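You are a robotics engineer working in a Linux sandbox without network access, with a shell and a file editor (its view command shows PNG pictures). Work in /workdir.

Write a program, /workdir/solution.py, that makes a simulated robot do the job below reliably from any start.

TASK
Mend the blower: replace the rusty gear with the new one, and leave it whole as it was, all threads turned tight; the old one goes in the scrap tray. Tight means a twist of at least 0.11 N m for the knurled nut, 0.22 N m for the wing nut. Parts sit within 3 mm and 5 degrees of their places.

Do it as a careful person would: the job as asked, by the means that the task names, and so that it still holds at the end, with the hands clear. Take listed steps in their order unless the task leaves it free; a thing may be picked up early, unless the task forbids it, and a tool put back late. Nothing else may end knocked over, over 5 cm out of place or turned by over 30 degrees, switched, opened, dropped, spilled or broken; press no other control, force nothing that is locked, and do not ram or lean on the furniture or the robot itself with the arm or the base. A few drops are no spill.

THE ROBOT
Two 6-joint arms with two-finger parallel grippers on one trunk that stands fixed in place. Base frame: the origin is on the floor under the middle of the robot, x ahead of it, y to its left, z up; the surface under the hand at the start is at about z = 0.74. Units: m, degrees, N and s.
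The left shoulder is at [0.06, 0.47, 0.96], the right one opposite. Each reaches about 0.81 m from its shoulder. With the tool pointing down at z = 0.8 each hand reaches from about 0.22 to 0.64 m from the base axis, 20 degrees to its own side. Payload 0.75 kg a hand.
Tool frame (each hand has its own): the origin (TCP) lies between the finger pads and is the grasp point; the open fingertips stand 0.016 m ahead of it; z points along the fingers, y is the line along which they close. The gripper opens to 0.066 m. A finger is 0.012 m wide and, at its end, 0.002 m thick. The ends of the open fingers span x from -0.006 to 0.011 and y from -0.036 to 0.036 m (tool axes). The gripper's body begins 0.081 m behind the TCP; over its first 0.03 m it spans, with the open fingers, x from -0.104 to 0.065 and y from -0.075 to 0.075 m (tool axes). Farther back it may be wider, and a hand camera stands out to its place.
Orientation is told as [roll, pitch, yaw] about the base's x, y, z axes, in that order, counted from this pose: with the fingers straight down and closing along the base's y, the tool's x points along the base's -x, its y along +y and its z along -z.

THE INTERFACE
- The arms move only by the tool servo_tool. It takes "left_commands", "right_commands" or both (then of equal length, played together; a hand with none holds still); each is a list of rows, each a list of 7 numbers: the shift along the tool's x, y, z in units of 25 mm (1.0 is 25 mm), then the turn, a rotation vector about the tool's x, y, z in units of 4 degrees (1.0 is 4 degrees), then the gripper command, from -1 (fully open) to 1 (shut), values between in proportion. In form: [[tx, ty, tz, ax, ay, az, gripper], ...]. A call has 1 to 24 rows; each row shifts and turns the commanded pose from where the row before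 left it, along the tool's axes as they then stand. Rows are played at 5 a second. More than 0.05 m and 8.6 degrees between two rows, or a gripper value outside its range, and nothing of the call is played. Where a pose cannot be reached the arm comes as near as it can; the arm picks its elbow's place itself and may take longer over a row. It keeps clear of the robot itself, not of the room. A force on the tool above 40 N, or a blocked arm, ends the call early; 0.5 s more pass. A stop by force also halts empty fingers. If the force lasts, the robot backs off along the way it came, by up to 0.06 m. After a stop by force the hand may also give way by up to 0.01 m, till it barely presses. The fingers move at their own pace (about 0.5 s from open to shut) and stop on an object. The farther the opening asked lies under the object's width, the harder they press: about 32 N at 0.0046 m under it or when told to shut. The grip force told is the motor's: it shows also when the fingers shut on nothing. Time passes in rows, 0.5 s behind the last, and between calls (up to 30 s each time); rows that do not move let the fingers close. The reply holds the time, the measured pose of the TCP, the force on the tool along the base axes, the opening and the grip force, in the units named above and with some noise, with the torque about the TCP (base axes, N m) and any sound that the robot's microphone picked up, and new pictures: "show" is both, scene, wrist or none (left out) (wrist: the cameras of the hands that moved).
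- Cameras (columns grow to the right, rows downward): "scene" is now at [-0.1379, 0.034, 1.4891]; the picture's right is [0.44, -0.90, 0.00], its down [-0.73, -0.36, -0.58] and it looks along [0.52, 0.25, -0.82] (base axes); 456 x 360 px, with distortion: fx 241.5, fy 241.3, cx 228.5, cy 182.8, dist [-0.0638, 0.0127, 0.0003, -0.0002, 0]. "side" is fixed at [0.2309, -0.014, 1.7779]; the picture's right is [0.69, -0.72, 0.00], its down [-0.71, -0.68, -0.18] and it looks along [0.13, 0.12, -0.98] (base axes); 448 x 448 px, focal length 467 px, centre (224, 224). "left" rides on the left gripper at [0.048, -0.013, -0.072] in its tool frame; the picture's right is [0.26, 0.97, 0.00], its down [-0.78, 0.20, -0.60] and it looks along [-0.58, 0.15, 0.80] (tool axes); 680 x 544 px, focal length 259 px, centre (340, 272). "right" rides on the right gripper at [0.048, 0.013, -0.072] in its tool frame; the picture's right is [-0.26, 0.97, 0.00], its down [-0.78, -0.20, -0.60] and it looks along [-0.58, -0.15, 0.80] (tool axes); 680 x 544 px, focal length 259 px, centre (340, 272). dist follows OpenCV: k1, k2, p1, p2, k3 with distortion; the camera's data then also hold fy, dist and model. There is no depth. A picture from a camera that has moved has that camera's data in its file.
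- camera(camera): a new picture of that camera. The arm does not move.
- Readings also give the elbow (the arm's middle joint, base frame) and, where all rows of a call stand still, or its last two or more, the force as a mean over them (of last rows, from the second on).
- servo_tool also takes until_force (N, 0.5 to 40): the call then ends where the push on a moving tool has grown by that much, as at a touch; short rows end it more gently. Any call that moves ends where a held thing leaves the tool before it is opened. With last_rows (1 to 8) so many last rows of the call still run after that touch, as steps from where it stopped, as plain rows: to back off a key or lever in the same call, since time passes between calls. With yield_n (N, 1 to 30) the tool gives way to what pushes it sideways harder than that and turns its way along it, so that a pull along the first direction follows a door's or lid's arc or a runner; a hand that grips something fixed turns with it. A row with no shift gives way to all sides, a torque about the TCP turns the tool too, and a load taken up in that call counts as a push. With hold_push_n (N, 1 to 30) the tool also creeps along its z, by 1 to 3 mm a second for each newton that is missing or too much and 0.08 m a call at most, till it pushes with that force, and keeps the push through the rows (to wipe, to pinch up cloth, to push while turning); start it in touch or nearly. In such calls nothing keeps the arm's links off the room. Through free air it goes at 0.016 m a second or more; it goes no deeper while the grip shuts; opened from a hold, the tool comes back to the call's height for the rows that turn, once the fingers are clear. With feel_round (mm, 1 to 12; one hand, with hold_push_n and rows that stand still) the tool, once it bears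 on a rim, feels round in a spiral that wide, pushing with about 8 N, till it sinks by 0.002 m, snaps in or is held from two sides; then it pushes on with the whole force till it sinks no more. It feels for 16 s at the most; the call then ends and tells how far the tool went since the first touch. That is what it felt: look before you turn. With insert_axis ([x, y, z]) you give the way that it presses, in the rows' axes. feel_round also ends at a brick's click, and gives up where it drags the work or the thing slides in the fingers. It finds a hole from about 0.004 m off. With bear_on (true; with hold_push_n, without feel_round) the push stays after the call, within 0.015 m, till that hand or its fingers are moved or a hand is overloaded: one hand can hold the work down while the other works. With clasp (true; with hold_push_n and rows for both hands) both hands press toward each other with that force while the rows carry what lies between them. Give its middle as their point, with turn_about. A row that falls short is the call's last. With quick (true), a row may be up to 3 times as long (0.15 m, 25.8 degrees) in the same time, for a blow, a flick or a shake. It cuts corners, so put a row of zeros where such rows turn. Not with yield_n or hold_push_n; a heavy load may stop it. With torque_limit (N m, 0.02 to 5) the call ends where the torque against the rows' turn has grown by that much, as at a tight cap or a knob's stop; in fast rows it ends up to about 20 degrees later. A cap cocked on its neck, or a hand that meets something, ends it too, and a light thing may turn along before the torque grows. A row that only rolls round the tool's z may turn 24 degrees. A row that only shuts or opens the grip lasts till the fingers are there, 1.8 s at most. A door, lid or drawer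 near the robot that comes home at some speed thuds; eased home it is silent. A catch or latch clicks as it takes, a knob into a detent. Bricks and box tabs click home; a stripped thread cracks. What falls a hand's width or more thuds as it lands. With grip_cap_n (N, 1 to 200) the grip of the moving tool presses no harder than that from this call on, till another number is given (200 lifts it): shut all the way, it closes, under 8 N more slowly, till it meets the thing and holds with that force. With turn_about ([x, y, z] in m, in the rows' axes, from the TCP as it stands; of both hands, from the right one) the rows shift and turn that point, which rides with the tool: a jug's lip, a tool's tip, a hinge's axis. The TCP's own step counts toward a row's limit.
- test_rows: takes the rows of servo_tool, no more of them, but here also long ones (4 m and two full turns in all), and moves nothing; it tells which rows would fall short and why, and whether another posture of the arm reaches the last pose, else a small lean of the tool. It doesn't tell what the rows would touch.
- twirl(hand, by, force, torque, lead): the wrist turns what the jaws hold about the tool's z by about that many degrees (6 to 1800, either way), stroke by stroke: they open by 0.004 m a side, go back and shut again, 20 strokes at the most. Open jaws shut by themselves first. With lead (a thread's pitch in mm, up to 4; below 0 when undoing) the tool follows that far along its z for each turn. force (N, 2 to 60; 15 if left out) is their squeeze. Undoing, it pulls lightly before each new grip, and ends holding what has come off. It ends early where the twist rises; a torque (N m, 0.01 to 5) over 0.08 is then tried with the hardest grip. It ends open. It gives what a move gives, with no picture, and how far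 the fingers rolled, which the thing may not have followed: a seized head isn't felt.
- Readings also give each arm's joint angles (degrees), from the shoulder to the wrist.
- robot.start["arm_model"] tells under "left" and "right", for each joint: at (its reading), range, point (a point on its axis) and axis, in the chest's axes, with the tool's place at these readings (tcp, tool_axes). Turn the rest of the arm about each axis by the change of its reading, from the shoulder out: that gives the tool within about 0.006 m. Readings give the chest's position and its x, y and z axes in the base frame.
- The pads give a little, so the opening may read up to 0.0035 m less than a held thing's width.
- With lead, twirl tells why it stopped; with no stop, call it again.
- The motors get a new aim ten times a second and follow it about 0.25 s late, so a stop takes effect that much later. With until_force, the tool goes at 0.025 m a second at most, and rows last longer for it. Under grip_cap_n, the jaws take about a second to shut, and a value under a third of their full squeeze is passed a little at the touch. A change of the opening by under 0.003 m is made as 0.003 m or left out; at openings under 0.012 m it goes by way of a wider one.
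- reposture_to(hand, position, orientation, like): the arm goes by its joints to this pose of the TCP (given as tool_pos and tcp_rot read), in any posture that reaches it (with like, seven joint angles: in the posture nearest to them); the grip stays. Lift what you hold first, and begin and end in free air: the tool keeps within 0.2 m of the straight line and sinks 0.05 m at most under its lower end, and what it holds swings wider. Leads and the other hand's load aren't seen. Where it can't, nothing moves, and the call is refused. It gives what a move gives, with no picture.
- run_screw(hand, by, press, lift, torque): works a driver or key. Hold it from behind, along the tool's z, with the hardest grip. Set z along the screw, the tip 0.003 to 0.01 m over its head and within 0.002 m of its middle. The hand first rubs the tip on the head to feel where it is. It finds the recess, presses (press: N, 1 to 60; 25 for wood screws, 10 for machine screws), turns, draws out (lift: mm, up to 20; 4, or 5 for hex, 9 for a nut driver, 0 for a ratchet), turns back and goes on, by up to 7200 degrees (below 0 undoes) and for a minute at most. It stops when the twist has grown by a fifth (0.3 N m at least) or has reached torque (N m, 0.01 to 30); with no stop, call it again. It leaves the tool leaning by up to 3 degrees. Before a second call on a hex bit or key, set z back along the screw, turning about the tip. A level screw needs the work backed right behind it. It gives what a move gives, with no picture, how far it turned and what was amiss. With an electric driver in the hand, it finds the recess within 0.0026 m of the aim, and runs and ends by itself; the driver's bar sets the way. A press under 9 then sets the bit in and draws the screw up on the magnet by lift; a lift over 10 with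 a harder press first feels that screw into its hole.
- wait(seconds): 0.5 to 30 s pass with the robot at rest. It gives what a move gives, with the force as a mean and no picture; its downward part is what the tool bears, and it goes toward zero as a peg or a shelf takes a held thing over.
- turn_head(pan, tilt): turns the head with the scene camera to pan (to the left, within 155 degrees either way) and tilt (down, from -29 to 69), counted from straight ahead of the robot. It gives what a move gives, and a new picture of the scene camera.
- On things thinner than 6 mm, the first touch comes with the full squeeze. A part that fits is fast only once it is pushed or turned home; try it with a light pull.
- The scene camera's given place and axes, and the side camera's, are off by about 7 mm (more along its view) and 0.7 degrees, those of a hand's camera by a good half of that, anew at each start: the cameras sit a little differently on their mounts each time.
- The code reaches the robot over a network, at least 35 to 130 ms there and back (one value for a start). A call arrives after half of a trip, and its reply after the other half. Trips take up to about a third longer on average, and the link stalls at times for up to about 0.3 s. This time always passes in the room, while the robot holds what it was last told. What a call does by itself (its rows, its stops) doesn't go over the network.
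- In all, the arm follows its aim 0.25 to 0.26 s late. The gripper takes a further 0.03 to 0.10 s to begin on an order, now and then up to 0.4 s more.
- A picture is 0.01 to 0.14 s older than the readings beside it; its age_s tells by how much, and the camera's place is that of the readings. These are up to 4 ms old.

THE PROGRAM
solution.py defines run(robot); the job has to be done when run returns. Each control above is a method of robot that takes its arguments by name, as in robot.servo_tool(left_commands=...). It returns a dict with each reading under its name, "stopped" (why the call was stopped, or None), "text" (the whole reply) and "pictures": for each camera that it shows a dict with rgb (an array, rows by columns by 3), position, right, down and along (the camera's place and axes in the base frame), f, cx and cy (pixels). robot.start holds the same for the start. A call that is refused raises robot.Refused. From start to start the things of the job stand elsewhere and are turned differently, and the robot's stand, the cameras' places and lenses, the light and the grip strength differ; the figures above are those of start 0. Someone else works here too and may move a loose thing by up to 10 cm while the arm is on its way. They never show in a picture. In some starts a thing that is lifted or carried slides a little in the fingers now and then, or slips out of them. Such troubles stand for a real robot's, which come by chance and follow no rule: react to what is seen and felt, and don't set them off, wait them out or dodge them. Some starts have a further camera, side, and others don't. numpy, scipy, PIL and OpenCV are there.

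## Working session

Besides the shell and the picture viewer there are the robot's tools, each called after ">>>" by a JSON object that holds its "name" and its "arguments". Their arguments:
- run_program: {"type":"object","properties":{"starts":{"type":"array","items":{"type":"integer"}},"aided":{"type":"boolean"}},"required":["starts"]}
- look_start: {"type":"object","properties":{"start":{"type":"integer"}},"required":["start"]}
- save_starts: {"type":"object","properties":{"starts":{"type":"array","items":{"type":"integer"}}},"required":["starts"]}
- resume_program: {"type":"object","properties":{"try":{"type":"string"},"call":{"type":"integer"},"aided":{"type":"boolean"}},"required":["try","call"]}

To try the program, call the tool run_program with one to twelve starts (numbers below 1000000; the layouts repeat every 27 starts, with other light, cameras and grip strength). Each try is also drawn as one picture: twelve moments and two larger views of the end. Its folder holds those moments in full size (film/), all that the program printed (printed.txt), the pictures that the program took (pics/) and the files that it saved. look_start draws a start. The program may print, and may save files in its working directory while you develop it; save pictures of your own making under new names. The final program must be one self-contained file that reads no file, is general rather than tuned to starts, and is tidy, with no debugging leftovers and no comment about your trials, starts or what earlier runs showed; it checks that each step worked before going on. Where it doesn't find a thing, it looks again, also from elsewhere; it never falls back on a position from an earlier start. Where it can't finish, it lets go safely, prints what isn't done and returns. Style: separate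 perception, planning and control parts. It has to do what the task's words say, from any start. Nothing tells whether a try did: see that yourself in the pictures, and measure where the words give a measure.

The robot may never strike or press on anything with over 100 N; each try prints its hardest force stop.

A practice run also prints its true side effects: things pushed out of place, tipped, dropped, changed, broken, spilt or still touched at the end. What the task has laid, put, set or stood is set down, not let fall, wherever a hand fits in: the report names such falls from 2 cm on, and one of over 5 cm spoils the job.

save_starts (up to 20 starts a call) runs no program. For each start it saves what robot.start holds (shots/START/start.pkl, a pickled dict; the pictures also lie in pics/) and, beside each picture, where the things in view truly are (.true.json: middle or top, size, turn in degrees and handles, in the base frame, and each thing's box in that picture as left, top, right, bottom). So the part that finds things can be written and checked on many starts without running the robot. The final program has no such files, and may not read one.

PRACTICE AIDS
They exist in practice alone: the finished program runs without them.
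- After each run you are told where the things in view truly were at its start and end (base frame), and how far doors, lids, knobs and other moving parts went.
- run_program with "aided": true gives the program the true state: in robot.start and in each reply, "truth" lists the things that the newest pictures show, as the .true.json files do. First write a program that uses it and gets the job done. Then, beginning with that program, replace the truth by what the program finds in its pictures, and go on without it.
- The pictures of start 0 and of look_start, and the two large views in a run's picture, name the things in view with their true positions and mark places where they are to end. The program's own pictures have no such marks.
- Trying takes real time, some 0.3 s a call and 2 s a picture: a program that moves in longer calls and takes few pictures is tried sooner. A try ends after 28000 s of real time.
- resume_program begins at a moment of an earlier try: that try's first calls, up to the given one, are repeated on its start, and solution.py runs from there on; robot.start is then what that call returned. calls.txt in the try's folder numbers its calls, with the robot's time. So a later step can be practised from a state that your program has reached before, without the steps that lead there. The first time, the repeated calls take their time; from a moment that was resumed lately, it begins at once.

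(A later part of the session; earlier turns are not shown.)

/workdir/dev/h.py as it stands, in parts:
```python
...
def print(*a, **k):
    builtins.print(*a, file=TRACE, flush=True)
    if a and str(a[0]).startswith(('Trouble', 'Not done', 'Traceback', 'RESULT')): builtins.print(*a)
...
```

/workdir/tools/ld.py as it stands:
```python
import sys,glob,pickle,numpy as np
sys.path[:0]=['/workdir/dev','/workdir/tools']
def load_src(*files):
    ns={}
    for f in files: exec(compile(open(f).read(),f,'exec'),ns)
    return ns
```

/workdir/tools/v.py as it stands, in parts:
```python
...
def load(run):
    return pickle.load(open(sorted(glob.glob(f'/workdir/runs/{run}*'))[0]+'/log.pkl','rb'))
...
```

```bash
cd /workdir; cat src/57_nuts* src/60_job*; cat dev/h.py dev/full.py
```

```text
class NutFitter(Fitter):
    """Also runs nuts off and on. A wing nut is turned by its ears, and pinched only where it is nearly loose."""

    EAR_SLACK = {1: 36.0, -1: 50.0}

    def sight_nut(self, nut):
        """Learns how far up its stud a nut is, and where its ears stand."""
        view, expected = self.watch(), nut.place
        turns = [(0, 0, angle) for angle in range(-90, 90, 6)] if nut.period else [(0, 0, 0)]
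        if not view.sight(nut, (0.5, 0.5, 1.0), (0.5, 0.5, 5), turns=turns):
            raise Trouble(f'the {nut.name} is not on its thread')
        seen = nut.place
        nut.place = upright(*nut.seat[:2, 3], (expected[2, 3] + seen[2, 3]) / 2, yaw_of(seen))
        nut.unwound += wrap(yaw_of(seen) - yaw_of(expected), 180) if nut.period else 0.0

    def come_to_nut(self, nut):
        self.arm.grip(nut.grip.gap)
        point = apply(self.frame(nut), (0, 0, 50))
        if norm((self.arm.tool[:3, 3] - point)[:2]) > 5:
            self.carry(tool_at(point, self.arm.chain.bearing(point)))
            self.sight_nut(nut)

    def approach_nut(self, nut, sense, pinch):
        """Brings the open fingers round a nut, with the wrist rolled back for a stroke in this sense."""
        arm, start = self.arm, -sense * SWIVEL_LIMIT

        def target(height):
            return arm.chain.reachable(tool_at(apply(self.frame(nut), (0, 0, height)), heading_of(arm.tool)))

        def astride():
            return start + sense * (sense * (arm.swivel + yaw_of(self.frame(nut)) - heading_of(arm.tool) - start) % 180)

        arm.grip(nut.grip.gap if pinch else 26)
        if nut.period:
            arm.travel(target(48), 12)
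            for _ in range(3):
                arm.spin(astride())
                self.sight_nut(nut)
                if abs(wrap(astride() - arm.swivel, 180)) < (6 if pinch else 15):
                    break
        else:
            arm.spin(start)
            self.sight_nut(nut)
        if pinch:
            arm.lower(target(nut.grip.z))
            arm.settle(target(nut.grip.z), 0.8, 1.3)
        else:
            arm.travel(target(28), 8)
            arm.settle(target(26), 1.5, 3)
        if norm(arm.miss(target(nut.grip.z if pinch else 26))[:3]) > (3 if pinch else 5):
            raise Trouble(f'the hand did not get down to the {nut.name}')

    def turn_nut(self, nut, swivel, slack=0.0, **options):
        """Rolls the wrist to this swivel; the nut follows after the slack. False if the wrist was stopped."""
        before = self.arm.swivel
        done = self.arm.spin(swivel, **options)
        angle = math.copysign(max(abs(self.arm.swivel - before) - slack, 0), swivel - before)
        nut.place, nut.unwound = nut.place @ upright(0, 0, angle / 360 * THREAD_PITCH, angle), nut.unwound + angle
        return done

    def stroke(self, nut, sense, pinch, **options):
        """Turns a nut as far as the wrist rolls, counter-clockwise for sense 1. False if the wrist was stopped."""
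        self.approach_nut(nut, sense, pinch)
        if pinch:
            self.close_on(nut)
        self.arm.ease()
        ahead = sense * wrap(yaw_of(self.frame(nut)) - heading_of(self.arm.tool), 180)
        return self.turn_nut(nut, sense * SWIVEL_LIMIT, 0 if pinch else self.EAR_SLACK[sense] + ahead, **options)

    def leave_ears(self, sense):
        self.arm.spin(self.arm.swivel - 20 * sense)

    def unscrew(self, nut):
        """Ends with the nut in the fingers."""
        arm = self.arm
        self.come_to_nut(nut)
        for _ in range(24):
            pinch = not nut.period or nut.unwound > 4.6 * 360
            self.stroke(nut, 1, pinch)
            if not pinch:
                self.leave_ears(1)
            elif nut.unwound > 5.8 * 360:
                place = nut.place
                self.take(nut)
                if arm.lift(10, 4, 1.5) and self.look().sight_held(nut):
                    return
                arm.ease()
                self.release(place, True)
        raise Trouble(f'the {nut.name} does not come off')

    def start_nut(self, nut):
        """Sets the held nut on its stud and turns it until a light pull shows that the thread has caught."""
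        arm, housing = self.arm, self.arm.calibration.housing
        heading = arm.heading_for(apply(housing @ nut.seat, (0, 0, 30)), SWIVEL_LIMIT - 2)
        goal = nut.seat @ upright(0, 0, 0, heading - heading_of(arm.tool) + yaw_of(self.frame(nut)) - yaw_of(housing))
        for offset in SEARCH_OFFSETS[:5]:
            self.come_over(goal)
            self.line_up(goal, nut.gates[0] + 3)
            arm.lower(pose((*offset, 0)) @ self.over_seat(goal, nut.seat[2, 3] + 7), 4, 4, 1.5)
            arm.ease(4)
            turned = arm.spin(-SWIVEL_LIMIT, torque_limit=nut.tight)
            caught = not arm.lift(6, 4, 1.5)
            self.check_hold()
            if caught:
                arm.ease()
            if caught and turned:
                return self.release_on_pins()
            arm.spin(SWIVEL_LIMIT - 2)
        raise Trouble(f'the {nut.name} does not catch its thread')

    def tighten(self, nut):
        """Turns on in small steps until the wrist bears twice the twist that counts as tight, beyond its friction."""
        arm = self.arm
        while arm.swivel > -SWIVEL_LIMIT:
            self.turn_nut(nut, -arm.chain.roll_sign * arm.aim[5] - 2)
            if arm.torque[2] > 2 * nut.tight + 0.08:
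                return True
            if arm.stop:
                break
        return False

    def screw_down(self, nut):
        """Runs a started nut down its thread and tightens it."""
        arm, pinch = self.arm, not nut.period
        self.come_to_nut(nut)
        for _ in range(24):
            near = nut.place[2, 3] - nut.seat[2, 3] < 2.2
            tight = not self.stroke(nut, -1, pinch, rate=8 if near else 24, torque_limit=nut.tight) and self.tighten(nut)
            if not pinch:
                self.leave_ears(-1)
            if tight:
                arm.grip(nut.grip.gap)
                arm.rise(30)
                self.sight_nut(nut)
                if nut.place[2, 3] - nut.seat[2, 3] > 2:
                    raise Trouble(f'the {nut.name} has seized above its seat')
                return
        raise Trouble(f'the {nut.name} does not get tight')


# ======================================================================================
# The job
# ======================================================================================

class Job:
    """The steps in their order. Each one starts from whatever state an earlier attempt has left."""

    ATTEMPTS = 5

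    def __init__(self, robot):
        self.robot, self.fitter = robot, NutFitter(robot)
        self.parts = parts = self.fitter.parts
        stack = [parts[key] for key in ('knurl', 'crank', 'inner', 'outer', 'bridge', 'wheel')]
        self.steps = [('find the blower', self.fitter.survey)]
        self.steps += [(f'take off the {part.name}', partial(self.strip, part)) for part in stack + [parts['rusty']]]
        self.steps += [(f'put on the {part.name}', partial(self.fasten if part.tight else self.build, part))
                       for part in [parts['new']] + stack[::-1]]
        self.steps += [('put the rusty gear in the scrap tray', self.scrap), ('clear the hands', self.fitter.go_home)]

    def arm_for(self, part):
        return choose_arm(self.fitter.arms, self.fitter.housing, part)

    def strip(self, part):
        fitter, tray = self.fitter, self.parts['tray']
        if not part.mounted:
            return
        fitter.use(self.arm_for(part))
        if part.tight:
            fitter.unscrew(part)
        else:
            fitter.take_off(part)
        fitter.park(self.arm_for(tray) if part is self.parts['rusty'] else None)

    def seated(self, part):
        """Whether a part was last seen well within the distance and the angle allowed from its seat."""
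        miss = difference(part.place, part.seat)
        return part.mounted and norm(miss[:3]) < 2.6 and (part.period < 360 or abs(miss[5]) < 3)

    def build(self, part):
        fitter, arm = self.fitter, self.arm_for(part)
        if part.mounted and not self.seated(part):
            fitter.use(arm)
            fitter.take_off(part)
            fitter.park()
        if not part.mounted:
            fitting_turn = fitter.square_turn(arm) if part is self.parts['crank'] else 0.0
            fitter.fetch(part, arm)
            fitter.put_on(part, fitting_turn)
        if not self.seated(part):
            raise Trouble(f'the {part.name} is not on its seat')

    def fasten(self, nut):
        fitter, arm = self.fitter, self.arm_for(nut)
        if not nut.mounted:
            fitter.fetch(nut, arm)
            fitter.start_nut(nut)
        fitter.use(arm)
        fitter.screw_down(nut)

    def scrap(self):
        fitter, gear, tray = self.fitter, self.parts['rusty'], self.parts['tray']
        fitter.locate(tray, self.arm_for(tray))
        if not lies_in_tray(gear, tray):
            fitter.fetch(gear, fitter.arm)
            if not fitter.find(tray):
                raise Trouble('the scrap tray is gone')
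            fitter.set_down(choose_yaw(fitter.arm, gear, raised(tray.place, TRAY_FLOOR), fitter.obstacles()))
        if not (fitter.look_closely(tray, 14) and lies_in_tray(gear, tray) and fitter.look().sight_loose(gear)):
            raise Trouble('the rusty gear is not in the scrap tray')

    def attempt(self, step):
        """Tries a step until it works. False if it does not."""
        for attempt in range(self.ATTEMPTS):
            try:
                if attempt:
                    self.fitter.recover()
                step()
                return True
            except (Trouble, self.robot.Refused) as trouble:
                print(f'Trouble: {trouble}.')
        return False

    def give_up(self):
        """Sets down what the hand holds and withdraws it."""
        self.fitter.fallen = None
        if self.fitter.arm:
            self.attempt(self.fitter.recover)
            self.attempt(self.fitter.go_home)

    def run(self):
        while self.steps and self.attempt(self.steps[0][1]):
            print(f'Done: {self.steps.pop(0)[0]}.')
        if self.steps:
            self.give_up()
            print('Not done: ' + '; '.join(name for name, _ in self.steps) + '.')


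def run(robot):
    Job(robot).run()


# ---- development harness ----
import pickle, time, os, traceback
np.set_printoptions(precision=2, suppress=True, linewidth=200)
import builtins
TRACE = open('trace.txt', 'w'); PLAYS = []
def print(*a, **k):
    builtins.print(*a, file=TRACE, flush=True)
    if a and str(a[0]).startswith(('Trouble', 'Not done', 'Traceback', 'RESULT')): builtins.print(*a)
LOG, DEV = [], dict(calls=0, f=None, quiet=False, truth=None)
class Proxy:
    def __init__(s, robot): s._r = robot; s.start = robot.start; s.Refused = robot.Refused; s.last = robot.start
    def __getattr__(s, name):
        def call(**kw):
            DEV['calls'] += 1
            r = getattr(s._r, name)(**kw); s.last = r if 'time_s' in r else s.last
            if r.get('truth') is not None and name == 'camera': DEV['truth'] = r['truth']
            if name == 'servo_tool':
                ex = [l for l in r['text'].split('\n') if not l.startswith(('left_', 'right_', 'chest', 'head', 'time', 'ok')) and l.strip()]
                ex = [l for l in ex if not l.startswith(('left joints', 'right joints', 'stops so far', 'stopped in'))]
                if r['stopped'] or ex: print('   [%d]' % DEV['calls'], (r['stopped'] or '')[:110], ex)
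            return r
        return call
def hframe(f, T): return difference(inverse(f.arm.calibration.housing) @ T, np.eye(4))
def where(f):
    A = f.arm
    return 'tool %s sw %.0f lean %.1f op %.1f push %.1f Tz %.2f' % (hframe(f, A.tool)[:3].round(1), A.swivel, 180 - tilt_of(A.tool), A.opening, A.push, A.torque[2])
def truth(name):
    t = DEV['truth']; t = t if isinstance(t, list) else (t or {}).get('things', [])
    return [(x.get('centre'), x.get('yaw'), x.get('tilt'), x.get('foot_top_z')) for x in t if x['name'] == name]
def wrap_method(cls, name, after=None, before=None):
    old = getattr(cls, name)
    def new(self, *a, **k):
        if before: before(self, *a, **k)
        t = time.process_time(); r = old(self, *a, **k)
        if after: after(self, r, time.process_time() - t, *a, **k)
        return r
    setattr(cls, name, new)
def log_view(v):
    c = v.calibration
    ok, jpg = cv2.imencode('.png', v.picture.rgb.astype(np.uint8))
    v.index = len(LOG)
    LOG.append(dict(call=DEV['calls'], png=jpg, lens=(v.picture.focal, v.picture.centre), side=v.arm.side, housing=v.housing, tool=v.tool, base=v.base, opening=v.opening, truth=DEV['truth'],
                    parts={k: v.carrier(p) @ p.place for k, p in DEV['f'].parts.items() if p.place is not None}, held=[k for k, p in DEV['f'].parts.items() if p.holder]))
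def relog(v):
    e = LOG[v.index]; e.update(housing=v.housing, tool=v.tool, base=v.base, parts={k: v.carrier(p) @ p.place for k, p in DEV['f'].parts.items() if p.place is not None})
wrap_method(View, '__init__', lambda v, r, t, *a: log_view(v))
def a_fit_housing(v, fit, t, doubt):
    d = difference(fit.pose, v.housing); R = v.housing[:3, :3].T
    print('   #%d housing doubt %g sup %.2f len %d' % (v.index, doubt, fit.support, fit.length), (R @ d[:3]).round(1), (R @ d[3:]).round(1), 'cpu %.1f' % t)
wrap_method(View, 'fit_housing', a_fit_housing)
wrap_method(View, 'sight_housing', lambda v, r, t: relog(v))
def a_fit_part(v, fit, t, part, guess, prior): DEV.setdefault('fits', []).append(fit)
wrap_method(View, 'fit_part', a_fit_part)
def b_sight(v, part, *a, **k): DEV['fits'] = []; DEV['was'] = v.carrier(part) @ part.place
def a_sight(v, r, t, part, *a, **k):
    relog(v); fit = max(DEV['fits'], key=lambda fit: fit.length * fit.support)
    d = difference(fit.pose, DEV['was']); R = fit.pose[:3, :3].T; h = inverse(v.housing) @ fit.pose
    print('   #%d %s%s%s sup %.2f len %d col %.2f d' % (v.index, part.name, ' (held)' if part.holder else '', '' if r else ' REJECTED', fit.support, fit.length, v.match(part, [fit.pose], np.zeros((1, 3)))[0]), (R @ d[:3]).round(1), (R @ d[3:]).round(1), 'at', h[:3, 3].round(1), 'yaw %.1f tilt %.1f' % (yaw_of(h), tilt_of(h)))
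wrap_method(View, 'sight', a_sight, b_sight)
wrap_method(View, 'search', lambda v, r, t, part, *a: (relog(v), print('   #%d search' % v.index, part.name, r, '%.2f' % DEV['score'], part.place[:2, 3] if r else '', 'cpu %.1f' % t)))
_best_match = best_match
def best_match(*a, **k):
    r = _best_match(*a, **k); DEV['score'] = r[0]; return r
def a_move(name):
    def after(A, r, t, target, *a, **k):
        n = DEV['calls'] - DEV['c0'][name]
        if A.calibration is not None and not DEV['quiet']: print('    %s %s n=%d miss' % (name, r, n), A.miss(target)[[0, 1, 2, 5]].round(1), where(DEV['f']))
    def before(A, *a, **k): DEV.setdefault('c0', {})[name] = DEV['calls']
    wrap_method(Arm, name, after, before)
for n in ('lower', 'settle'): a_move(n)
wrap_method(Arm, 'lift', lambda A, r, t, *a, **k: print('    lift', r, where(DEV['f'])))
def announce(cls, name):
    wrap_method(cls, name, before=lambda f, *a, **k: print(' %s' % name, *[getattr(x, 'name', getattr(x, 'side', x)) for x in a if not isinstance(x, np.ndarray)], '[call %d t %.0f]' % (DEV['calls'], f.robot.last['time_s'])))
for n in ('calibrate', 'find', 'grasp', 'park', 'put_on', 'pass_gate', 'recover', 'find_fallen'): announce(Fitter, n)
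for n in ('start_nut', 'screw_down', 'unscrew', 'tighten'): announce(NutFitter, n)
wrap_method(NutFitter, 'turn_nut', lambda f, r, t, nut, *a, **k: print('  unwound %.0f' % nut.unwound, where(f), 'z %.1f' % hframe(f, f.frame(nut))[2]))
wrap_method(Arm, 'grip', lambda A, r, t, gap: gap == 0 and print('    grip %.1f sq %.1f' % (A.opening, A.squeeze)))
def flush():
    pickle.dump(LOG, open('log.pkl', 'wb')); pickle.dump(PLAYS, open('plays.pkl', 'wb'))
def save(f, name):
    d = dict(calls=DEV['calls'], model=f.robot.start['arm_model'], chest=f.robot.start['chest position'], housing=f.housing, arm=f.arm and f.arm.side, table=(f.table.bare, f.table.leaflet),
             arms={A.side: dict(aim=A.aim, known=A.aim_known, gap=A.gap, senses=A.senses, cal=A.calibration and {k: v for k, v in A.calibration.__dict__.items() if k != 'chain'}) for A in f.arms},
             parts={k: (p.place, p.mounted, p.holder and p.holder.side) for k, p in f.parts.items()}, unwound={k: p.unwound for k, p in f.parts.items()}, left=DEV.get('job') and len(DEV['job'].steps), fallen=[k for k, p in f.parts.items() if p is f.fallen], extra={k: v for k, v in f.__dict__.items() if isinstance(v, (int, float))})
    pickle.dump(d, open(name + '.state', 'wb')); print('SAVED', name, 'call', DEV['calls'], 't', f.robot.last['time_s'])
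def make(robot, state=None):
    R = Proxy(robot)
    if state:
        d = pickle.load(open(state, 'rb')); R.start = dict(R.start); R.start['arm_model'] = d['model']; R.start['chest position'] = d['chest']; DEV['calls'] = d['calls']
    job = DEV['job'] = Job(R); DEV['f'] = f = job.fitter
    if state:
        arms = {A.side: A for A in f.arms}; f.housing, f.arm = d['housing'], arms.get(d['arm']); f.table.bare, f.table.leaflet = d['table']; f.__dict__.update(d['extra'])
        for s, a in d['arms'].items():
            A = arms[s]; A.aim, A.gap, A.senses, A.aim_known = a['aim'], a['gap'], a['senses'], a.get('known', True)
            if a['cal']: A.calibration = Calibration(A.chain, np.eye(4), np.eye(4)); A.calibration.__dict__.update(a['cal'])
        for k, (place, mounted, holder) in d['parts'].items():
            k = k.split()[0]; p = f.parts[k]; p.unwound = d.get('unwound', {}).get(k, 0); p.place, p.mounted, p.holder = place, mounted, arms.get(holder)
            if holder: arms[holder].load = p
        if d.get('left'): job.steps = job.steps[-d['left']:]
        for k in d.get('fallen', []): f.fallen = f.parts[k]
    return f
def guarded(body):
    def run(robot):
        try: body(robot)
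        except Exception: print(traceback.format_exc()); save(DEV['f'], 'fail')
        flush()
    return run
def trace_steps():
    def before(A, aims, **k): DEV['j0'] = A.joints.copy(); DEV['a0'] = A.aim.copy(); DEV['t0'] = A.tool
    def after(A, r, t, aims, **k):
        print('      n%d daim' % len(aims), (aims[-1] - DEV['a0']).round(2), 'dq', (A.joints - DEV['j0']).round(2), 'lead', (A.aim - A.joints).round(2), 'push %.1f' % A.push)
    wrap_method(Arm, 'play', after, before)
_attempt = Job.attempt
def attempt(job, step):
    if job.steps and step is job.steps[0][1]: save(job.fitter, 's%02d' % (17 - len(job.steps)))
    return _attempt(job, step)
Job.attempt = attempt
def b_recover(f): DEV['n'] = DEV.get('n', 0) + 1; save(f, 't%02d' % DEV['n']); flush()
wrap_method(Fitter, 'recover', before=b_recover)
wrap_method(Fitter, 'survey', lambda f, r, t: print(' survey', f.housing[:2, 3], '%.0f' % yaw_of(f.housing), {k: p.place is not None and p.place[:2, 3] for k, p in f.parts.items() if not p.mounted}, 'cpu %.1f' % t))
def b_play(A, aims, **k): DEV['p0'] = (A.aim.copy(), A.joints.copy())
def a_play(A, r, t, aims, **k):
    PLAYS.append(dict(call=DEV['calls'], side=A.side, aim0=DEV['p0'][0], q0=DEV['p0'][1], aims=np.array(aims), q=A.joints.copy(), force=A.force, torque=A.torque, ok=r, opt=k, load=A.load and A.load.name,
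                      by=[fr.name for fr in traceback.extract_stack(limit=7) if fr.name != 'new']))
wrap_method(Arm, 'play', a_play, b_play)
@guarded
def run(robot):
    f = make(robot); job = DEV['job']
    job.ATTEMPTS = 3
    job.run()
```

```bash
cd /workdir; sed -n '140,215p' src/35_world.py; sed -n '1,62p' src/40_plan.py
```

```text
        if found:
            part.place = inverse(self.carrier(part)) @ fit.pose
        return found

    def sight_held(self, part):
        """Learns how a part sits in the fingers, also after it has slid or swung."""
        swings = [part.place[1, :3] * angle for angle in range(-40, 41, 5)]
        return self.sight(part, 1.5, 2.5) or self.sight(part, 1.5, 2.5, (8, 8, 8), swings)

    def sight_loose(self, part, reach=14):
        turns = [(0, 0, angle) for angle in (range(-12, 13, 3) if part.period > 90 else [0])]
        found = self.sight(part, (2, 2, 2.5), (0.6, 0.6, 4), (reach, reach, 4), turns)
        if found:
            part.place = upright(*part.place[:3, 3], yaw_of(part.place))
        return found

    def search(self, part, centre, reach):
        """Looks all over the table round a place; the part takes the best match's place if that is good."""
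        self.picture.blank(self.around(part))
        base, step = self.base, np.clip(part.radius / 11, 2, 5)
        yaws = np.arange(0, part.period, 12) if part.period > 90 else [0]
        score, frame = best_match(self.picture, [(part.shape, np.eye(4))], [],
                                  [base @ upright(*centre[:2], TABLE_TOP, yaw) for yaw in yaws],
                                  lattice((reach, reach, 0), step) @ base[:3, :3].T)
        self.picture.blank([])
        if score > 0.4:
            part.place = inverse(base) @ frame
        return score > 0.4


def spot(picture, bodies, period, step, known=()):
    """A rough pose on the table of these bodies, from the head camera, apart from known ones; None if not seen."""
    camera = inverse(picture.told)
    picture.blank([(shape, camera @ frame) for shape, frame in known])
    frames = [camera @ upright(420, 0, TABLE_TOP, yaw) for yaw in range(0, period or 1, 12)]
    score, frame = best_match(picture, bodies, [], frames, lattice((250, 650, 0), step) @ camera[:3, :3].T)
    return picture.told @ frame if score > 0.3 else None


class TableMap:
    """Where the table has been seen to be bare, and where the standing leaflet covers it."""

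    STEP, CORNER = 10.0, np.array([150.0, -800.0])

    def __init__(self):
        self.bare, self.leaflet = np.zeros((2, 70, 161), bool)
        self.points = at_height(np.argwhere(~self.bare) * self.STEP + self.CORNER, TABLE_TOP)

    def update(self, view):
        ahead = apply(view.base, self.points)
        pixels = view.picture.project(ahead)
        seen = (ahead[:, 2] > 20) & view.picture.inside(pixels, 3) & (pixels[:, 1] < 0.75 * len(view.picture.rgb))
        seen[seen] = np.isinf(cast(view.around(), np.zeros(3), unit(ahead[seen]))[0])
        seen = cv2.erode(seen.reshape(self.bare.shape).astype(np.uint8), np.ones((3, 3))) > 0
        for cells, material, least in ((self.bare, 'table', 0.25), (self.leaflet, 'paper', 0.6)):
            likeness = view.picture.shows(MATERIAL[material], ahead).reshape(cells.shape).astype(np.float32)
            cells[seen] = cv2.medianBlur(likeness, 3)[seen] > least

    def leaflet_points(self):
        return np.vstack([self.points[self.leaflet.ravel()] + UP * height for height in (80, 160)])

    def cells(self, points):
        index = ((points[..., :2] - self.CORNER) / self.STEP).round().astype(int)
        return tuple(np.moveaxis(np.clip(index, 0, np.array(self.bare.shape) - 1), -1, 0))

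    def room(self, obstacles):
        """For each cell, the distance to the nearest obstacle point or unknown ground."""
        free = np.pad(self.bare[1:-1, 1:-1], 1)
        free[self.cells(obstacles)] = False
        return distance_transform_edt(free) * self.STEP


# ======================================================================================
# Planning
# ======================================================================================

SWIVEL_LIMIT = 170.0
UPRIGHT_REACH, FAR_REACH, DECK_EDGE = 595.0, 650.0, 200.0
SEARCH_OFFSETS = np.vstack([(0, 0), ring(0.6, 4), ring(1.0, 4, start=45)])


def choose_arm(arms, housing, part):
    """The arm that does a part: the one nearest to the blower, unless the part's seat is too far for it."""
    main = min(arms, key=lambda arm: arm.chain.distance(housing[:3, 3]))
    if part.seat is None and part.place is None:
        return main
    point = part.place[:3, 3] if part.seat is None else apply(housing, part.seat[:3, 3])
    return min(arms, key=lambda arm: max(arm.chain.distance(point), UPRIGHT_REACH) - 10 * (arm is main))


def lies_in_tray(part, tray):
    return bool((np.abs(apply(inverse(tray.place), part.place[:3, 3])[:2]) < (45, 25)).all())


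def obstacle_points(calibration, parts, table, but=None):
    bodies = [(HOUSING, calibration.housing)] + [(part.shape, part.frame(calibration)) for part in parts
                                                 if part is not but and part.place is not None and not part.holder]
    return np.vstack([apply(frame, np.vstack([shape.points[::3], shape.corners[::3]])) for shape, frame in bodies]
                     + [table.leaflet_points()])


def clearance(tool, gap, obstacles):
    """The least distance between the gripper and the obstacle points, but for those on the tool's axis."""
    half = gap / 2
    boxes = np.array([[(-8, half, 0), (12, half + 9, 16)], [(-14, half, -17), (15, half + 16, 0)],
                      [(-21, half + 2, -35), (20, half + 24, -17)], [(-30, half + 5, -81), (24, half + 28, -35)],
                      [(24, 0, -110), (75, 40, -58)], [(-104, 0, -250), (65, 75, -81)]])
    points = apply(inverse(tool), obstacles)
    points = points[(points[:, 2] < 10) & (np.abs(np.linalg.norm(points[:, :2], axis=1) - 100) < 86)]
    points[:, 1] = np.abs(points[:, 1])
    outside = np.maximum(np.maximum(boxes[:, 0] - points[:, None], points[:, None] - boxes[:, 1]), 0)
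    return float(np.linalg.norm(outside, axis=2).min(initial=100))


def merit(arm, tool, gap, obstacles):
    """How well a pose suits an arm: room round the gripper, little rolling, and level jaws where it must lean."""
    swivel, leaning = arm.chain.swivel(tool), arm.chain.reachable(tool)
    slant = math.degrees(math.asin(abs(leaning[2, 1])))
    return min(clearance(leaning, gap, obstacles), 20) - 0.015 * abs(swivel - arm.swivel) - slant \
        - 100 * (abs(swivel) > SWIVEL_LIMIT - 6)


def grip_pose(part, frame, heading):
    """The tool's pose for gripping a part that lies at this pose; flat sides set the heading up to a half turn."""
    if part.period >= 180:
        heading += wrap(yaw_of(frame) - heading, 180)
    return tool_at(apply(frame, (0, 0, part.grip.z)), heading)


def choose_grip(arm, part, obstacles):
    """The heading to grip a part with, such that it can also be put on its seat."""
    frame, seat = part.frame(arm.calibration), arm.calibration.housing @ part.seat
```

```bash
cd /workdir; ls tools dev; cat tools/v.py tools/sub.py tools/zw.py tools/tr.sh; cat dev/w4.py
```

```text
dev:
base.py
e1.py
e2.py
e3.py
e4.py
e5.py
e6.py
e7.py
full.py
geo.py
h.py
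kin.py
map.py
w1.py
w2.py
w3.py
w4.py
x0.py
x1.py
x2.py
x2b.py
x3.py
x4.py
x5.py
y1.py
y2.py

tools:
common.py
crop.py
draw.py
ex.py
fing.py
geofit.py
lay.py
ld.py
lead.py
mk.sh
mont.py
ortho.py
parts_fit.py
plot.py
sfm.py
show.py
sub.py
summ.py
tr.sh
v.py
zc.py
zoom.py
zw.py
# v.py run idx[:part] ... [sc=..] [cols=..] [raw] : overlays on logged views (new log format)
import sys,pickle,glob,numpy as np,cv2
sys.path.insert(0,'/workdir/tools')
from ld import load_src; from draw import overlay; from zoom import sheet
def NS(): return load_src(*sorted(glob.glob('/workdir/src/*.py')))
def load(run):
    return pickle.load(open(sorted(glob.glob(f'/workdir/runs/{run}*'))[0]+'/log.pkl','rb'))
def picture(ns,e):
    f,c=e['lens']; return ns['Picture'](dict(rgb=cv2.imdecode(e['png'],-1),f=f[0],fy=f[1],cx=c[0]+.5,cy=c[1]+.5,right=[1,0,0],down=[0,1,0],along=[0,0,1],position=[0,0,0]))
def bodies(ns,e,P=None):
    P=P or ns['job_parts'](); B={'housing':(ns['HOUSING'],e['housing'])}
    for k,f in e['parts'].items(): B[k]=(P[k].shape,f)
    return B,[(ns['FINGER_SCREENS'][s],e['tool']@ns['pose']((0,s*e['opening']/2,0))) for s in(-1,1)]
if __name__=='__main__':
    ns=NS(); L=load(sys.argv[1]); a=sys.argv[2:]; kw=dict(x.split('=') for x in a if '=' in x); ims=[]; P=ns['job_parts']()
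    for x in a:
        if not x.lstrip('-')[0].isdigit(): continue
        i,*only=x.split(':'); e=L[int(i)]; pic=picture(ns,e); B,F=bodies(ns,e,P)
        it=[(s,f,[b for j,b in B.items() if j!=k]+F) for k,(s,f) in B.items() if not only or any(k.startswith(o) for o in only)]
        box=(0,0,680,544)
        if only:
            Q=np.vstack([pic.project(ns['apply'](f,s.corners)) for s,f,o in it]); m=int(kw.get('m',15)); l,t=np.clip(Q.min(0)-m,0,500).astype(int); r,b=np.clip(Q.max(0)+m,[l+30,t+30],[680,544]).astype(int); box=(l,t,r,b)
        im=overlay(ns,pic,[] if 'raw' in a else it,box,int(kw.get('sc',480))); cv2.putText(im,x,(3,14),0,0.5,(255,255,0),1); ims.append(im)
    sheet(ims,int(kw.get('cols',4)),'/workdir/out/a.png')
def sub(p, a, b, n=1):
    p='/workdir/src/'+p if '/' not in p else p
    s=open(p).read(); assert s.count(a)>=1, (p,a)
    if n==1: assert s.count(a)==1,(p,a,s.count(a))
    open(p,'w').write(s.replace(a,b))
def between(p, a, b, new):
    p='/workdir/src/'+p if '/' not in p else p
    s=open(p).read(); i=s.index(a); j=s.index(b,i+1) if b else len(s)
    open(p,'w').write(s[:i]+new+s[j:])
# zw.py run part z half idx... : zoom round a point on the part's axis, raw and overlay
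import sys; sys.path.insert(0,'/workdir/tools')
from v import *
ns=NS(); P=ns['job_parts'](); ims=[]; part=sys.argv[1]; z=float(sys.argv[2]); h=int(sys.argv[3]); LL={}
for a in sys.argv[4:]:
    run,i=a.split('#'); L=LL.get(run) or LL.setdefault(run,load(run))
    e=L[int(i)]; pic=picture(ns,e); B,F=bodies(ns,e,P)
    c=pic.project(ns['apply'](e['parts'][part],(0,0,z))); l,t=np.clip(c-h,0,None).astype(int)
    it=[(s,f,[b for j,b in B.items() if j!=k]+F) for k,(s,f) in B.items() if k==part]
    for x in (it,[]):
        im=overlay(ns,pic,x,(l,t,l+2*h,t+2*h),400); cv2.putText(im,a,(3,14),0,0.5,(255,255,0),1); ims.append(im)
sheet(ims,4,'/workdir/out/a.png')
#!/bin/bash
# troubles of runs
for d in /workdir/runs/$1*; do echo "== $(basename $d)"; grep -nE "Trouble|REJECTED|^   \[[0-9]+\]|Not done|Traceback|Error|search|doubt (3|15|50)|survey" $d/trace.txt | grep -vE "torque grew by|it sank and bears" | cut -c1-${2:-190} | awk '{k=$0; gsub(/[0-9.\-]+/,"",k); if(k!=p) print; p=k}' | head -${3:-30}; done
def raster(A, push, js, amp, lines=8, rows=3):
    A.ease(push); base = A.aim.copy(); aims = []
    for i in range(lines):
        for r in range(1, rows + 1):
            a = base.copy(); s = (-1) ** i
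            a[js[0]] += amp[0] * s * (2 * r / rows - 1); a[js[1]] += amp[1] * (2 * (i + r / rows) / lines - 1); a[5] += 1.5 * math.sin(len(aims) * 0.8)
            aims.append(a)
    first = base.copy(); first[js[0]] -= amp[0]; first[js[1]] -= amp[1]
    return [first, first] + aims + [base]
def variant(f, v):
    A = f.arm
    if v == 0: A.feel_round()
    if v == 1:
        A.ease(2); A.play([A.aim] * 2, hold_push_n=2, feel_round=3); A.aim, A.aim_known = A.joints, False; A.ease()
    if v == 2: A.play(raster(A, 3, (0, 4), (0.42, 0.9)))
    if v == 3: A.play(raster(A, 3, (3, 4), (0.9, 0.9)))
    if v == 4:
        A.play(raster(A, 1, (0, 4), (0.42, 0.9), 7)[1:-1], hold_push_n=2); A.aim, A.aim_known = A.joints, False; A.ease()
def crank_trials(f, job, rng):
    crank, A = f.parts['crank'], f.arm
    order = list(rng.permutation(5)) + list(rng.permutation(5))
    for v in order:
        try:
            if not crank.holder:
                f.fetch(crank, A); f.come_over(crank.seat)
            goal = crank.seat; a = rng.uniform(0, 6.28); gate = SQUARE_TOP
            aside = pose((1.0 * math.cos(a), 1.0 * math.sin(a), 0)) @ goal
            f.line_up(aside, gate + 3.5)
            passed = A.lower(f.over_seat(aside, gate - 5), 0, 4, 2); f.sight_held(f.watch())
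            h0 = inverse(A.calibration.housing) @ f.frame(crank)
            if not f.past(gate):
                variant(f, v); z1 = f.height(crank)
                A.lower(f.over_seat(goal, gate - 6), 0, 4, 2); f.sight_held(f.watch())
            h = inverse(A.calibration.housing) @ f.frame(crank)
            print('TRIAL v', v if h0[2, 3] > gate - 2.5 else -1, 'from', h0[:3, 3].round(1), 'to', h[:3, 3].round(1), 'past', f.past(gate), 'tilt %.1f swing %.1f' % (tilt_of(h), tilt_of(TOOL_DOWN @ crank.place[:3, :3])))
            A.lift(gate + 6 - f.height(crank), 16)
            if tilt_of(TOOL_DOWN @ crank.place[:3, :3]) > 7: f.recover()
        except (Trouble, f.robot.Refused) as t:
            print('Trouble', t); job.attempt(f.recover)
    job.attempt(f.recover)
def drop(f, part, rng, goal):
    A = f.arm; f.go_up(); f.look().sight_held(part)
    above = goal @ inverse(part.place); above = raised(above, f.cruise() - above[2, 3]); s = rng.uniform(0.15, 0.95)
    here = A.tool; target = tool_at(here[:3, 3] + s * (above[:3, 3] - here[:3, 3]), heading_of(here))
    axis = np.r_[ring(1, 1, start=rng.uniform(0, 360))[0], 0] * rng.uniform(0, 30)
    A.travel(nudged(target, np.r_[0, 0, 0, axis])); frame = f.frame(part)
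    A.gap = FULL_OPENING; d = unit(above[:3, 3] - here[:3, 3]) * 60
    try: A.travel(nudged(A.tool, np.r_[d[:2], 0, 0, 0, 0]))
    except Trouble: pass
    f.release(None); A.grip(FULL_OPENING); f.go_up(); i0 = len(LOG); point = frame[:3, 3]
    for sw in (-70, 70, 0):
        f.carry(vantage(A.chain, point, 240, sw)); v = f.look()
        if sw == 0: v.sight_housing()
    name = 'wing nut' if 'wing' in part.name else part.name
    t = sorted(truth(name), key=lambda x: norm(np.array(x[0][:2]) * 1000 - point[:2]))
    if t:
        c = np.array(t[0][0]) * 1000
        for sw in (-60, 60):
            f.carry(vantage(A.chain, c, max(c[2] - TABLE_TOP + 120, 175 if norm(c[:2] - f.housing[:2, 3]) < 170 else 0), sw)); f.look()
    print('DROP', part.name, 'views', i0, len(LOG), 'from', (inverse(f.housing) @ frame)[:3, 3].round(), 'base', point.round(), 'tool tilt %.0f' % norm(axis), t[:1])
    LOG[i0]['drop'] = dict(name=[k for k, p in f.parts.items() if p is part][0], frame=frame, n=len(LOG) - i0, truth=t[:1])
def drops(f, job, rng):
    A = f.arm
    for key in ('inner', 'outer', 'bridge', 'wheel', 'rusty', 'new', 'crank', 'knurl'):
        part = f.parts[key]
        try:
            if part.mounted:
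                f.unscrew(part) if part.tight else f.take_off(part)
                goal = choose_parking(A, A, part, f.table, f.obstacles())
            else:
                f.fetch(part, A); goal = A.calibration.housing @ part.seat
            drop(f, part, rng, goal)
        except (Trouble, f.robot.Refused, TypeError) as t:
            print('Trouble', key, t); f.fallen = None; job.ATTEMPTS = 1; job.attempt(f.recover); f.fallen = None
        flush()
@guarded
def run(robot):
    f = make(robot); job = DEV['job']; job.ATTEMPTS = 3
    rng = np.random.default_rng(int(abs(robot.start['left_tool_pos'][0]) * 1e5 + abs(robot.start['right_tool_pos'][1]) * 1e4))
    for name, step in job.steps[:3]: job.attempt(step)
    crank_trials(f, job, rng)
    drops(f, job, rng)
```

```bash
cd /workdir; for d in runs/054_start6 runs/054_start9 runs/054_start1; do echo == $d; grep -nE "crank wheel|put_on|grasp crank" $d/printed.txt | cut -c1-170 | head -40; done; python - <<'E'
import pickle
L=pickle.load(open('runs/054_start6/log.pkl','rb'))
print(L[100]['truth'])
E
```

```text
== runs/054_start6
64: grasp crank [call 108 t 158]
238: grasp crank wheel [call 488 t 625]
240:   #70 crank wheel sup 0.62 len 311 col 0.78 d [ 0.  -0.1  0.6] [  0.4   0.3 -18.4] at [-40.   -0.2  62.6] yaw -18.4 tilt 0.5
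243:   #71 crank wheel sup 0.74 len 426 col 0.79 d [ 0.  -0.1 -0.2] [ 0.   0.1 18. ] at [-40.   -0.2  62.4] yaw -0.4 tilt 0.6
250:   #72 crank wheel (held) sup 0.79 len 466 col 0.81 d [ 0.2  0.2 -1.7] [ 0.9 -0.5  0.7] at [-39.9  -3.6 159.1] yaw -0.6 tilt 1.0
251:   #74 crank wheel (held) sup 0.77 len 457 col 0.75 d [-0.1 -0.3 -0.5] [-0.1 -0.1 -0.2] at [-161.4 -232.8   21. ] yaw 33.4 tilt 0.3
253:   #75 crank wheel sup 0.71 len 401 col 0.79 d [0.1 0.8 1.6] [-0.   0.3  0.4] at [-161.8 -232.4    0.8] yaw 34.4 tilt 0.3
254:Done: take off the crank wheel.
284: put_on new gear 0.0 [call 582 t 740]
310: find crank wheel [call 627 t 780]
311:   #94 crank wheel sup 0.61 len 307 col 0.84 d [-0.1 -0.1 -0.4] [ 0.1  0.2 -0.3] at [-161.3 -232.9    0.3] yaw 34.2 tilt 0.2
312: grasp crank wheel [call 632 t 788]
313:   #95 crank wheel sup 0.72 len 384 col 0.82 d [-0.4 -0.4 -1.4] [-0.   0.3  0.3] at [-161.4 -233.5   -1.1] yaw 34.5 tilt 0.3
315:   #96 crank wheel sup 0.60 len 416 col 0.78 d [ 0.  -0.1 -0.9] [ 0.   0.1 -0.6] at [-161.3 -233.5   -2. ] yaw 33.9 tilt 0.1
319:   #97 crank wheel (held) sup 0.66 len 409 col 0.77 d [ 0.  -0.4  0.3] [-0.4  0.3  0.9] at [-162.2 -232.8   11.3] yaw 34.4 tilt 1.0
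320: put_on crank wheel 0.0 [call 647 t 806]
322:   #98 crank wheel (held) sup 0.70 len 434 col 0.80 d [ 0.2 -0.1 -0.2] [-0.1 -0.3  0.3] at [-38.9  -2.5 161.5] yaw -0.0 tilt 0.7
324:   #99 crank wheel (held) sup 0.68 len 414 col 0.81 d [ 0.  -0.1  0.1] [-0.1  0.  -0.2] at [-39.5  -0.3 150.1] yaw -0.7 tilt 0.7
328:   #100 crank wheel (held) sup 0.70 len 430 col 0.79 d [-0.   0.1  0.1] [0.  0.  0.2] at [-39.6  -0.2 143.4] yaw 0.2 tilt 0.4
331:   #101 crank wheel (held) sup 0.73 len 444 col 0.79 d [ 0.  -0.1 -0.2] [-0.  -0.1 -0.1] at [-40.3  -0.1 135.2] yaw -0.2 tilt 0.3
334:   #102 crank wheel (held) sup 0.72 len 350 col 0.74 d [-0.1 -0.1  0.4] [-0.3  0.3  0.4] at [-40.6  -0.2  60.8] yaw 0.5 tilt 0.4
336:   #103 crank wheel sup 0.68 len 340 col 0.80 d [-0.3  0.   0.9] [-0.1  0.2 -0.3] at [-40.3   0.   61.8] yaw -0.2 tilt 0.3
337:Done: put on the crank wheel.
349: put_on gear bridge 0.0 [call 693 t 867]
571:   #167 crank wheel sup 0.55 len 198 col 0.63 d [-0.   0.  -0.5] [0.3 0.3 2.2] at [-40.3   0.   61.3] yaw 2.0 tilt 0.6
574: grasp crank [call 1108 t 1369]
582: put_on crank 2.045601061799182 [call 1127 t 1391]
699:   #208 crank wheel sup 0.63 len 190 col 0.74 d [-0.1 -0.   0.3] [-0.3 -0.3 -1. ] at [-40.4   0.   61.6] yaw 1.0 tilt 0.3
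702: grasp crank [call 1365 t 1592]
710: put_on crank 1.040390031027755 [call 1379 t 1607]
720:   #214 crank wheel sup 0.56 len 197 col 0.72 d [-0.  -0.   0.3] [-0.3 -0.7 -9.1] at [-40.4   0.   61.9] yaw -8.1 tilt 0.6
723: grasp crank [call 1396 t 1632]
731: put_on crank -8.057544362881544 [call 1414 t 1651]
== runs/054_start9
64: grasp crank [call 118 t 157]
240: grasp crank wheel [call 519 t 619]
242:   #72 crank wheel sup 0.75 len 344 col 0.79 d [-0.2 -0.2  0.4] [ 0.   0.2 -7.8] at [-40.2  -0.1  62.4] yaw -7.8 tilt 0.2
245:   #73 crank wheel sup 0.69 len 383 col 0.75 d [-0.1 -0.1  0.3] [ 0.1 -0.2 -0.2] at [-40.3  -0.2  62.7] yaw -8.0 tilt 0.1
252:   #74 crank wheel (held) sup 0.79 len 462 col 0.79 d [ 0.9  0.6 -1.5] [ 0.9 -1.4 -0.2] at [-42.6  -6.7 157. ] yaw -8.7 tilt 1.4
253:   #76 crank wheel (held) sup 0.68 len 404 col 0.69 d [-0.1  0.  -0.6] [ 0.3 -0.1  0.3] at [-401.2 -174.    16.2] yaw 38.7 tilt 0.2
255:   #77 crank wheel sup 0.79 len 421 col 0.77 d [0.9 0.1 0.5] [ 0.2 -0.  -0.2] at [-400.9 -173.1    0.5] yaw 37.7 tilt 0.2
256:Done: take off the crank wheel.
286: put_on new gear 0.0 [call 619 t 736]
316: find crank wheel [call 669 t 790]
317:   #96 crank wheel sup 0.66 len 385 col 0.82 d [-0.   0.8 -0.8] [ 0.1 -0.1 -0.2] at [-401.  -174.3   -0.4] yaw 37.7 tilt 0.1
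318: grasp crank wheel [call 675 t 799]
319:   #97 crank wheel sup 0.79 len 412 col 0.77 d [-0.6 -0.1  1.2] [ 0.1 -0.  -0.2] at [-401.4 -174.7    0.8] yaw 37.5 tilt 0.1
321:   #98 crank wheel sup 0.69 len 473 col 0.71 d [-0.1 -0.1 -0.3] [ 0.1 -0.2 -0.1] at [-401.5 -174.9    0.4] yaw 37.4 tilt 0.2
325:   #99 crank wheel (held) sup 0.70 len 415 col 0.66 d [ 0.2  0.2 -0.5] [ 0.6 -0.3 -0.3] at [-400.2 -176.4   12.7] yaw 37.2 tilt 0.2
326: put_on crank wheel 0.0 [call 691 t 818]
328:   #100 crank wheel (held) sup 0.80 len 473 col 0.80 d [-0.1 -0.2 -0.3] [0.  0.  0.2] at [-41.8  -1.3 157.7] yaw 0.7 tilt 0.3
330:   #101 crank wheel (held) sup 0.78 len 463 col 0.80 d [-0.   0.  -0.2] [ 0.1 -0.1  0. ] at [-40.5  -0.6 150.6] yaw 0.1 tilt 0.1
334:   #102 crank wheel (held) sup 0.79 len 471 col 0.81 d [0.1 0.1 0. ] [ 0.  -0.   0.1] at [-40.    0.2 144.1] yaw 0.1 tilt 0.6
337:   #103 crank wheel (held) sup 0.79 len 464 col 0.81 d [-0.   0.1 -0. ] [0.1 0.  0.1] at [-39.9  -0.2 135.4] yaw 0.2 tilt 0.5
340:   #104 crank wheel (held) sup 0.69 len 340 col 0.78 d [-0.   0.1  0.1] [-0.  0.  0.] at [-40.7  -0.4  60.3] yaw -0.0 tilt 0.2
342:   #105 crank wheel sup 0.65 len 293 col 0.79 d [-0.1 -0.2  1.3] [  0.5   0.3 -36. ] at [-40.2  -0.1  61.7] yaw -36.0 tilt 0.5
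343:Done: put on the crank wheel.
355: put_on gear bridge 0.0 [call 738 t 877]
565:   #165 crank wheel sup 0.68 len 276 col 0.64 d [ 0.1 -0.   0.2] [-0.5 -0.1 36.4] at [-40.1  -0.1  61.8] yaw 0.3 tilt 0.2
568: grasp crank [call 1125 t 1337]
576: put_on crank 0.34924116247197645 [call 1143 t 1359]
701:   #208 crank wheel sup 0.59 len 227 col 0.63 d [-0.   0.   0.1] [ 0.1 -0.1  8.7] at [-40.1  -0.1  61.9] yaw 9.1 tilt 0.1
704: grasp crank [call 1423 t 1578]
712: put_on crank 9.053068880588114 [call 1437 t 1591]
827:   #248 crank wheel sup 0.57 len 204 col 0.64 d [-0.   0.   0.2] [ -0.1  -0.2 -18.1] at [-40.1  -0.1  62.1] yaw -9.0 tilt 0.1
830: grasp crank [call 1677 t 1780]
838: put_on crank -8.999669373749569 [call 1693 t 1795]
== runs/054_start1
64: grasp crank [call 121 t 163]
232: grasp crank wheel [call 498 t 606]
234:   #68 crank wheel sup 0.70 len 363 col 0.80 d [-0.2 -0.1  0.8] [-0.3  0.3 -0.9] at [-40.2  -0.   62.8] yaw -0.9 tilt 0.4
237:   #69 crank wheel sup 0.70 len 466 col 0.77 d [ 0.   0.  -0.1] [ 0.  -0.4  0.4] at [-40.2  -0.   62.6] yaw -0.4 tilt 0.3
244:   #70 crank wheel (held) sup 0.70 len 462 col 0.76 d [ 0.2  0.3 -1.8] [ 0.7 -0.9  0.1] at [-40.    0.2 164.5] yaw -1.0 tilt 1.1
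245:   #72 crank wheel (held) sup 0.66 len 439 col 0.71 d [-0.1 -0.  -0.3] [ 0.  -0.1 -0.4] at [-370.5  -93.    19.7] yaw 41.7 tilt 0.3
247:   #73 crank wheel sup 0.75 len 412 col 0.77 d [ 2.2  0.2 -1.8] [0.  0.1 1.5] at [-371.3  -91.3   -0.5] yaw 43.8 tilt 0.1
248:Done: take off the crank wheel.
323: put_on new gear 0.0 [call 640 t 784]
352: find crank wheel [call 690 t 831]
353:   #99 crank wheel sup 0.71 len 356 col 0.81 d [-0.9 -0.9 -0.4] [ 0.1 -0.1 -0.1] at [-370.6  -91.6   -0.9] yaw 43.7 tilt 0.2
354: grasp crank wheel [call 695 t 839]
355:   #100 crank wheel sup 0.77 len 435 col 0.78 d [ 0.4 -0.   1.7] [ 0.   0.1 -0.1] at [-370.3  -91.3    0.8] yaw 43.5 tilt 0.1
357:   #101 crank wheel sup 0.64 len 478 col 0.70 d [-0.8 -0.1 -1.7] [-0.  -0.1 -0.4] at [-370.8  -91.9   -0.8] yaw 43.1 tilt 0.1
361:   #102 crank wheel (held) sup 0.61 len 399 col 0.68 d [ 0.1 -1.5 -0.5] [-1.4 -0.2 -0.2] at [-370.7  -88.3   11.9] yaw 42.6 tilt 1.9
362: put_on crank wheel 0.0 [call 709 t 858]
364:   #103 crank wheel (held) sup 0.76 len 509 col 0.74 d [ 0.2 -0.1 -0. ] [-0.1 -0.3  1.1] at [-41.7   1.9 164.3] yaw 0.6 tilt 0.4
366:   #104 crank wheel (held) sup 0.70 len 477 col 0.77 d [-0.1  0.   0. ] [-0.   0.2 -0.2] at [-41.2   2.4 153.9] yaw -0.5 tilt 0.1
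370:   #105 crank wheel (held) sup 0.77 len 516 col 0.79 d [-0.  -0.1 -0.1] [-0.  -0.1 -0.3] at [-40.5  -1.1 142.8] yaw -0.2 tilt 0.7
373:   #106 crank wheel (held) sup 0.77 len 518 col 0.77 d [ 0.1  0.1 -0. ] [ 0.1 -0.1  0.3] at [-40.4  -0.8 145.4] yaw 0.5 tilt 0.9
376:   #107 crank wheel (held) sup 0.73 len 491 col 0.78 d [-0.   0.  -0.1] [ 0.  -0.   0.1] at [-40.9   0.1 142.6] yaw 0.4 tilt 0.8
380:   #108 crank wheel (held) sup 0.73 len 487 col 0.78 d [-0.  -0.   0.1] [-0.1  0.1  0. ] at [-40.   -0.1 135.8] yaw 0.1 tilt 0.8
383:   #109 crank wheel (held) sup 0.62 len 363 col 0.71 d [0.1 0.1 0. ] [ 0.1 -0.1 -0.1] at [-40.6   0.   60.7] yaw 0.3 tilt 0.2
385:   #110 crank wheel sup 0.67 len 338 col 0.78 d [-0.2 -0.2  0.5] [-0.3  0.3  0. ] at [-40.2  -0.2  62.3] yaw -0.0 tilt 0.4
386:Done: put on the crank wheel.
398: put_on gear bridge 0.0 [call 781 t 937]
617:   #169 crank wheel sup 0.72 len 276 col 0.60 d [ 0.  -0.1  0. ] [ 0.1 -0.4 -0.1] at [-40.1  -0.2  62.4] yaw -0.1 tilt 0.1
620: grasp crank [call 1195 t 1468]
628: put_on crank -0.12785920890036095 [call 1213 t 1489]
[{'name': 'blower housing', 'centre': [0.356, 0.198, 0.81], 'size': [0.252, 0.212, 0.14], 'yaw': -135.0, 'tilt': 0, 'foot_top_z': [0.74, 0.88]}, {'name': 'new gear', 'centre': [0.37, 0.212, 0.808], 'size': [0.053, 0.053, 0.033], 'yaw': -85.0, 'tilt': 0, 'foot_top_z': [0.792, 0.825]}, {'name': 'crank wheel', 'centre': [0.398, 0.24, 0.919], 'size': [0.059, 0.059, 0.068], 'yaw': -134.0, 'tilt': 1, 'foot_top_z': [0.884, 0.953]}, {'name': 'gear bridge', 'centre': [0.44, 0.598, 0.744], 'size': [0.184, 0.038, 0.008], 'yaw': -41.0, 'tilt': 0, 'foot_top_z': [0.74, 0.748]}, {'name': 'crank', 'centre': [0.31, 0.373, 0.769], 'size': [0.106, 0.032, 0.058], 'yaw': -169.0, 'tilt': 0, 'foot_top_z': [0.74, 0.798]}, {'name':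 'knurled nut', 'centre': [0.504, 0.389, 0.748], 'size': [0.03, 0.03, 0.017], 'yaw': 55.0, 'tilt': 0, 'foot_top_z': [0.74, 0.757]}, {'name': 'wing nut', 'centre': [0.525, 0.469, 0.752], 'size': [0.044, 0.019, 0.024], 'yaw': -90.0, 'tilt': 0, 'foot_top_z': [0.74, 0.764]}, {'name': 'wing nut', 'centre': [0.381, 0.55, 0.752], 'size': [0.044, 0.019, 0.024], 'yaw': -46.0, 'tilt': 0, 'foot_top_z': [0.74, 0.764]}, {'name': 'rusty gear', 'centre': [0.447, 0.031, 0.757], 'size': [0.053, 0.053, 0.033], 'yaw': -136.0, 'tilt': 0, 'foot_top_z': [0.74, 0.773]}, {'name': 'tray', 'top': [0.33, -0.084, 0.744], 'size': [0.134, 0.094], 'yaw': -65.0}, {'name': 'blower leaflet', 'centre': [0.709, 0.212, 0.873], 'size': [0.42, 0.193, 0.265], 'yaw': -91.0, 'tilt': 0, 'foot_top_z': [0.74, 1.005]}, {'name': 'scrap tray', 'centre': [0.33, -0.084, 0.754], 'size': [0.14, 0.1, 0.028], 'yaw': -65.0, 'tilt': 0, 'foot_top_z': [0.74, 0.768]}]
```

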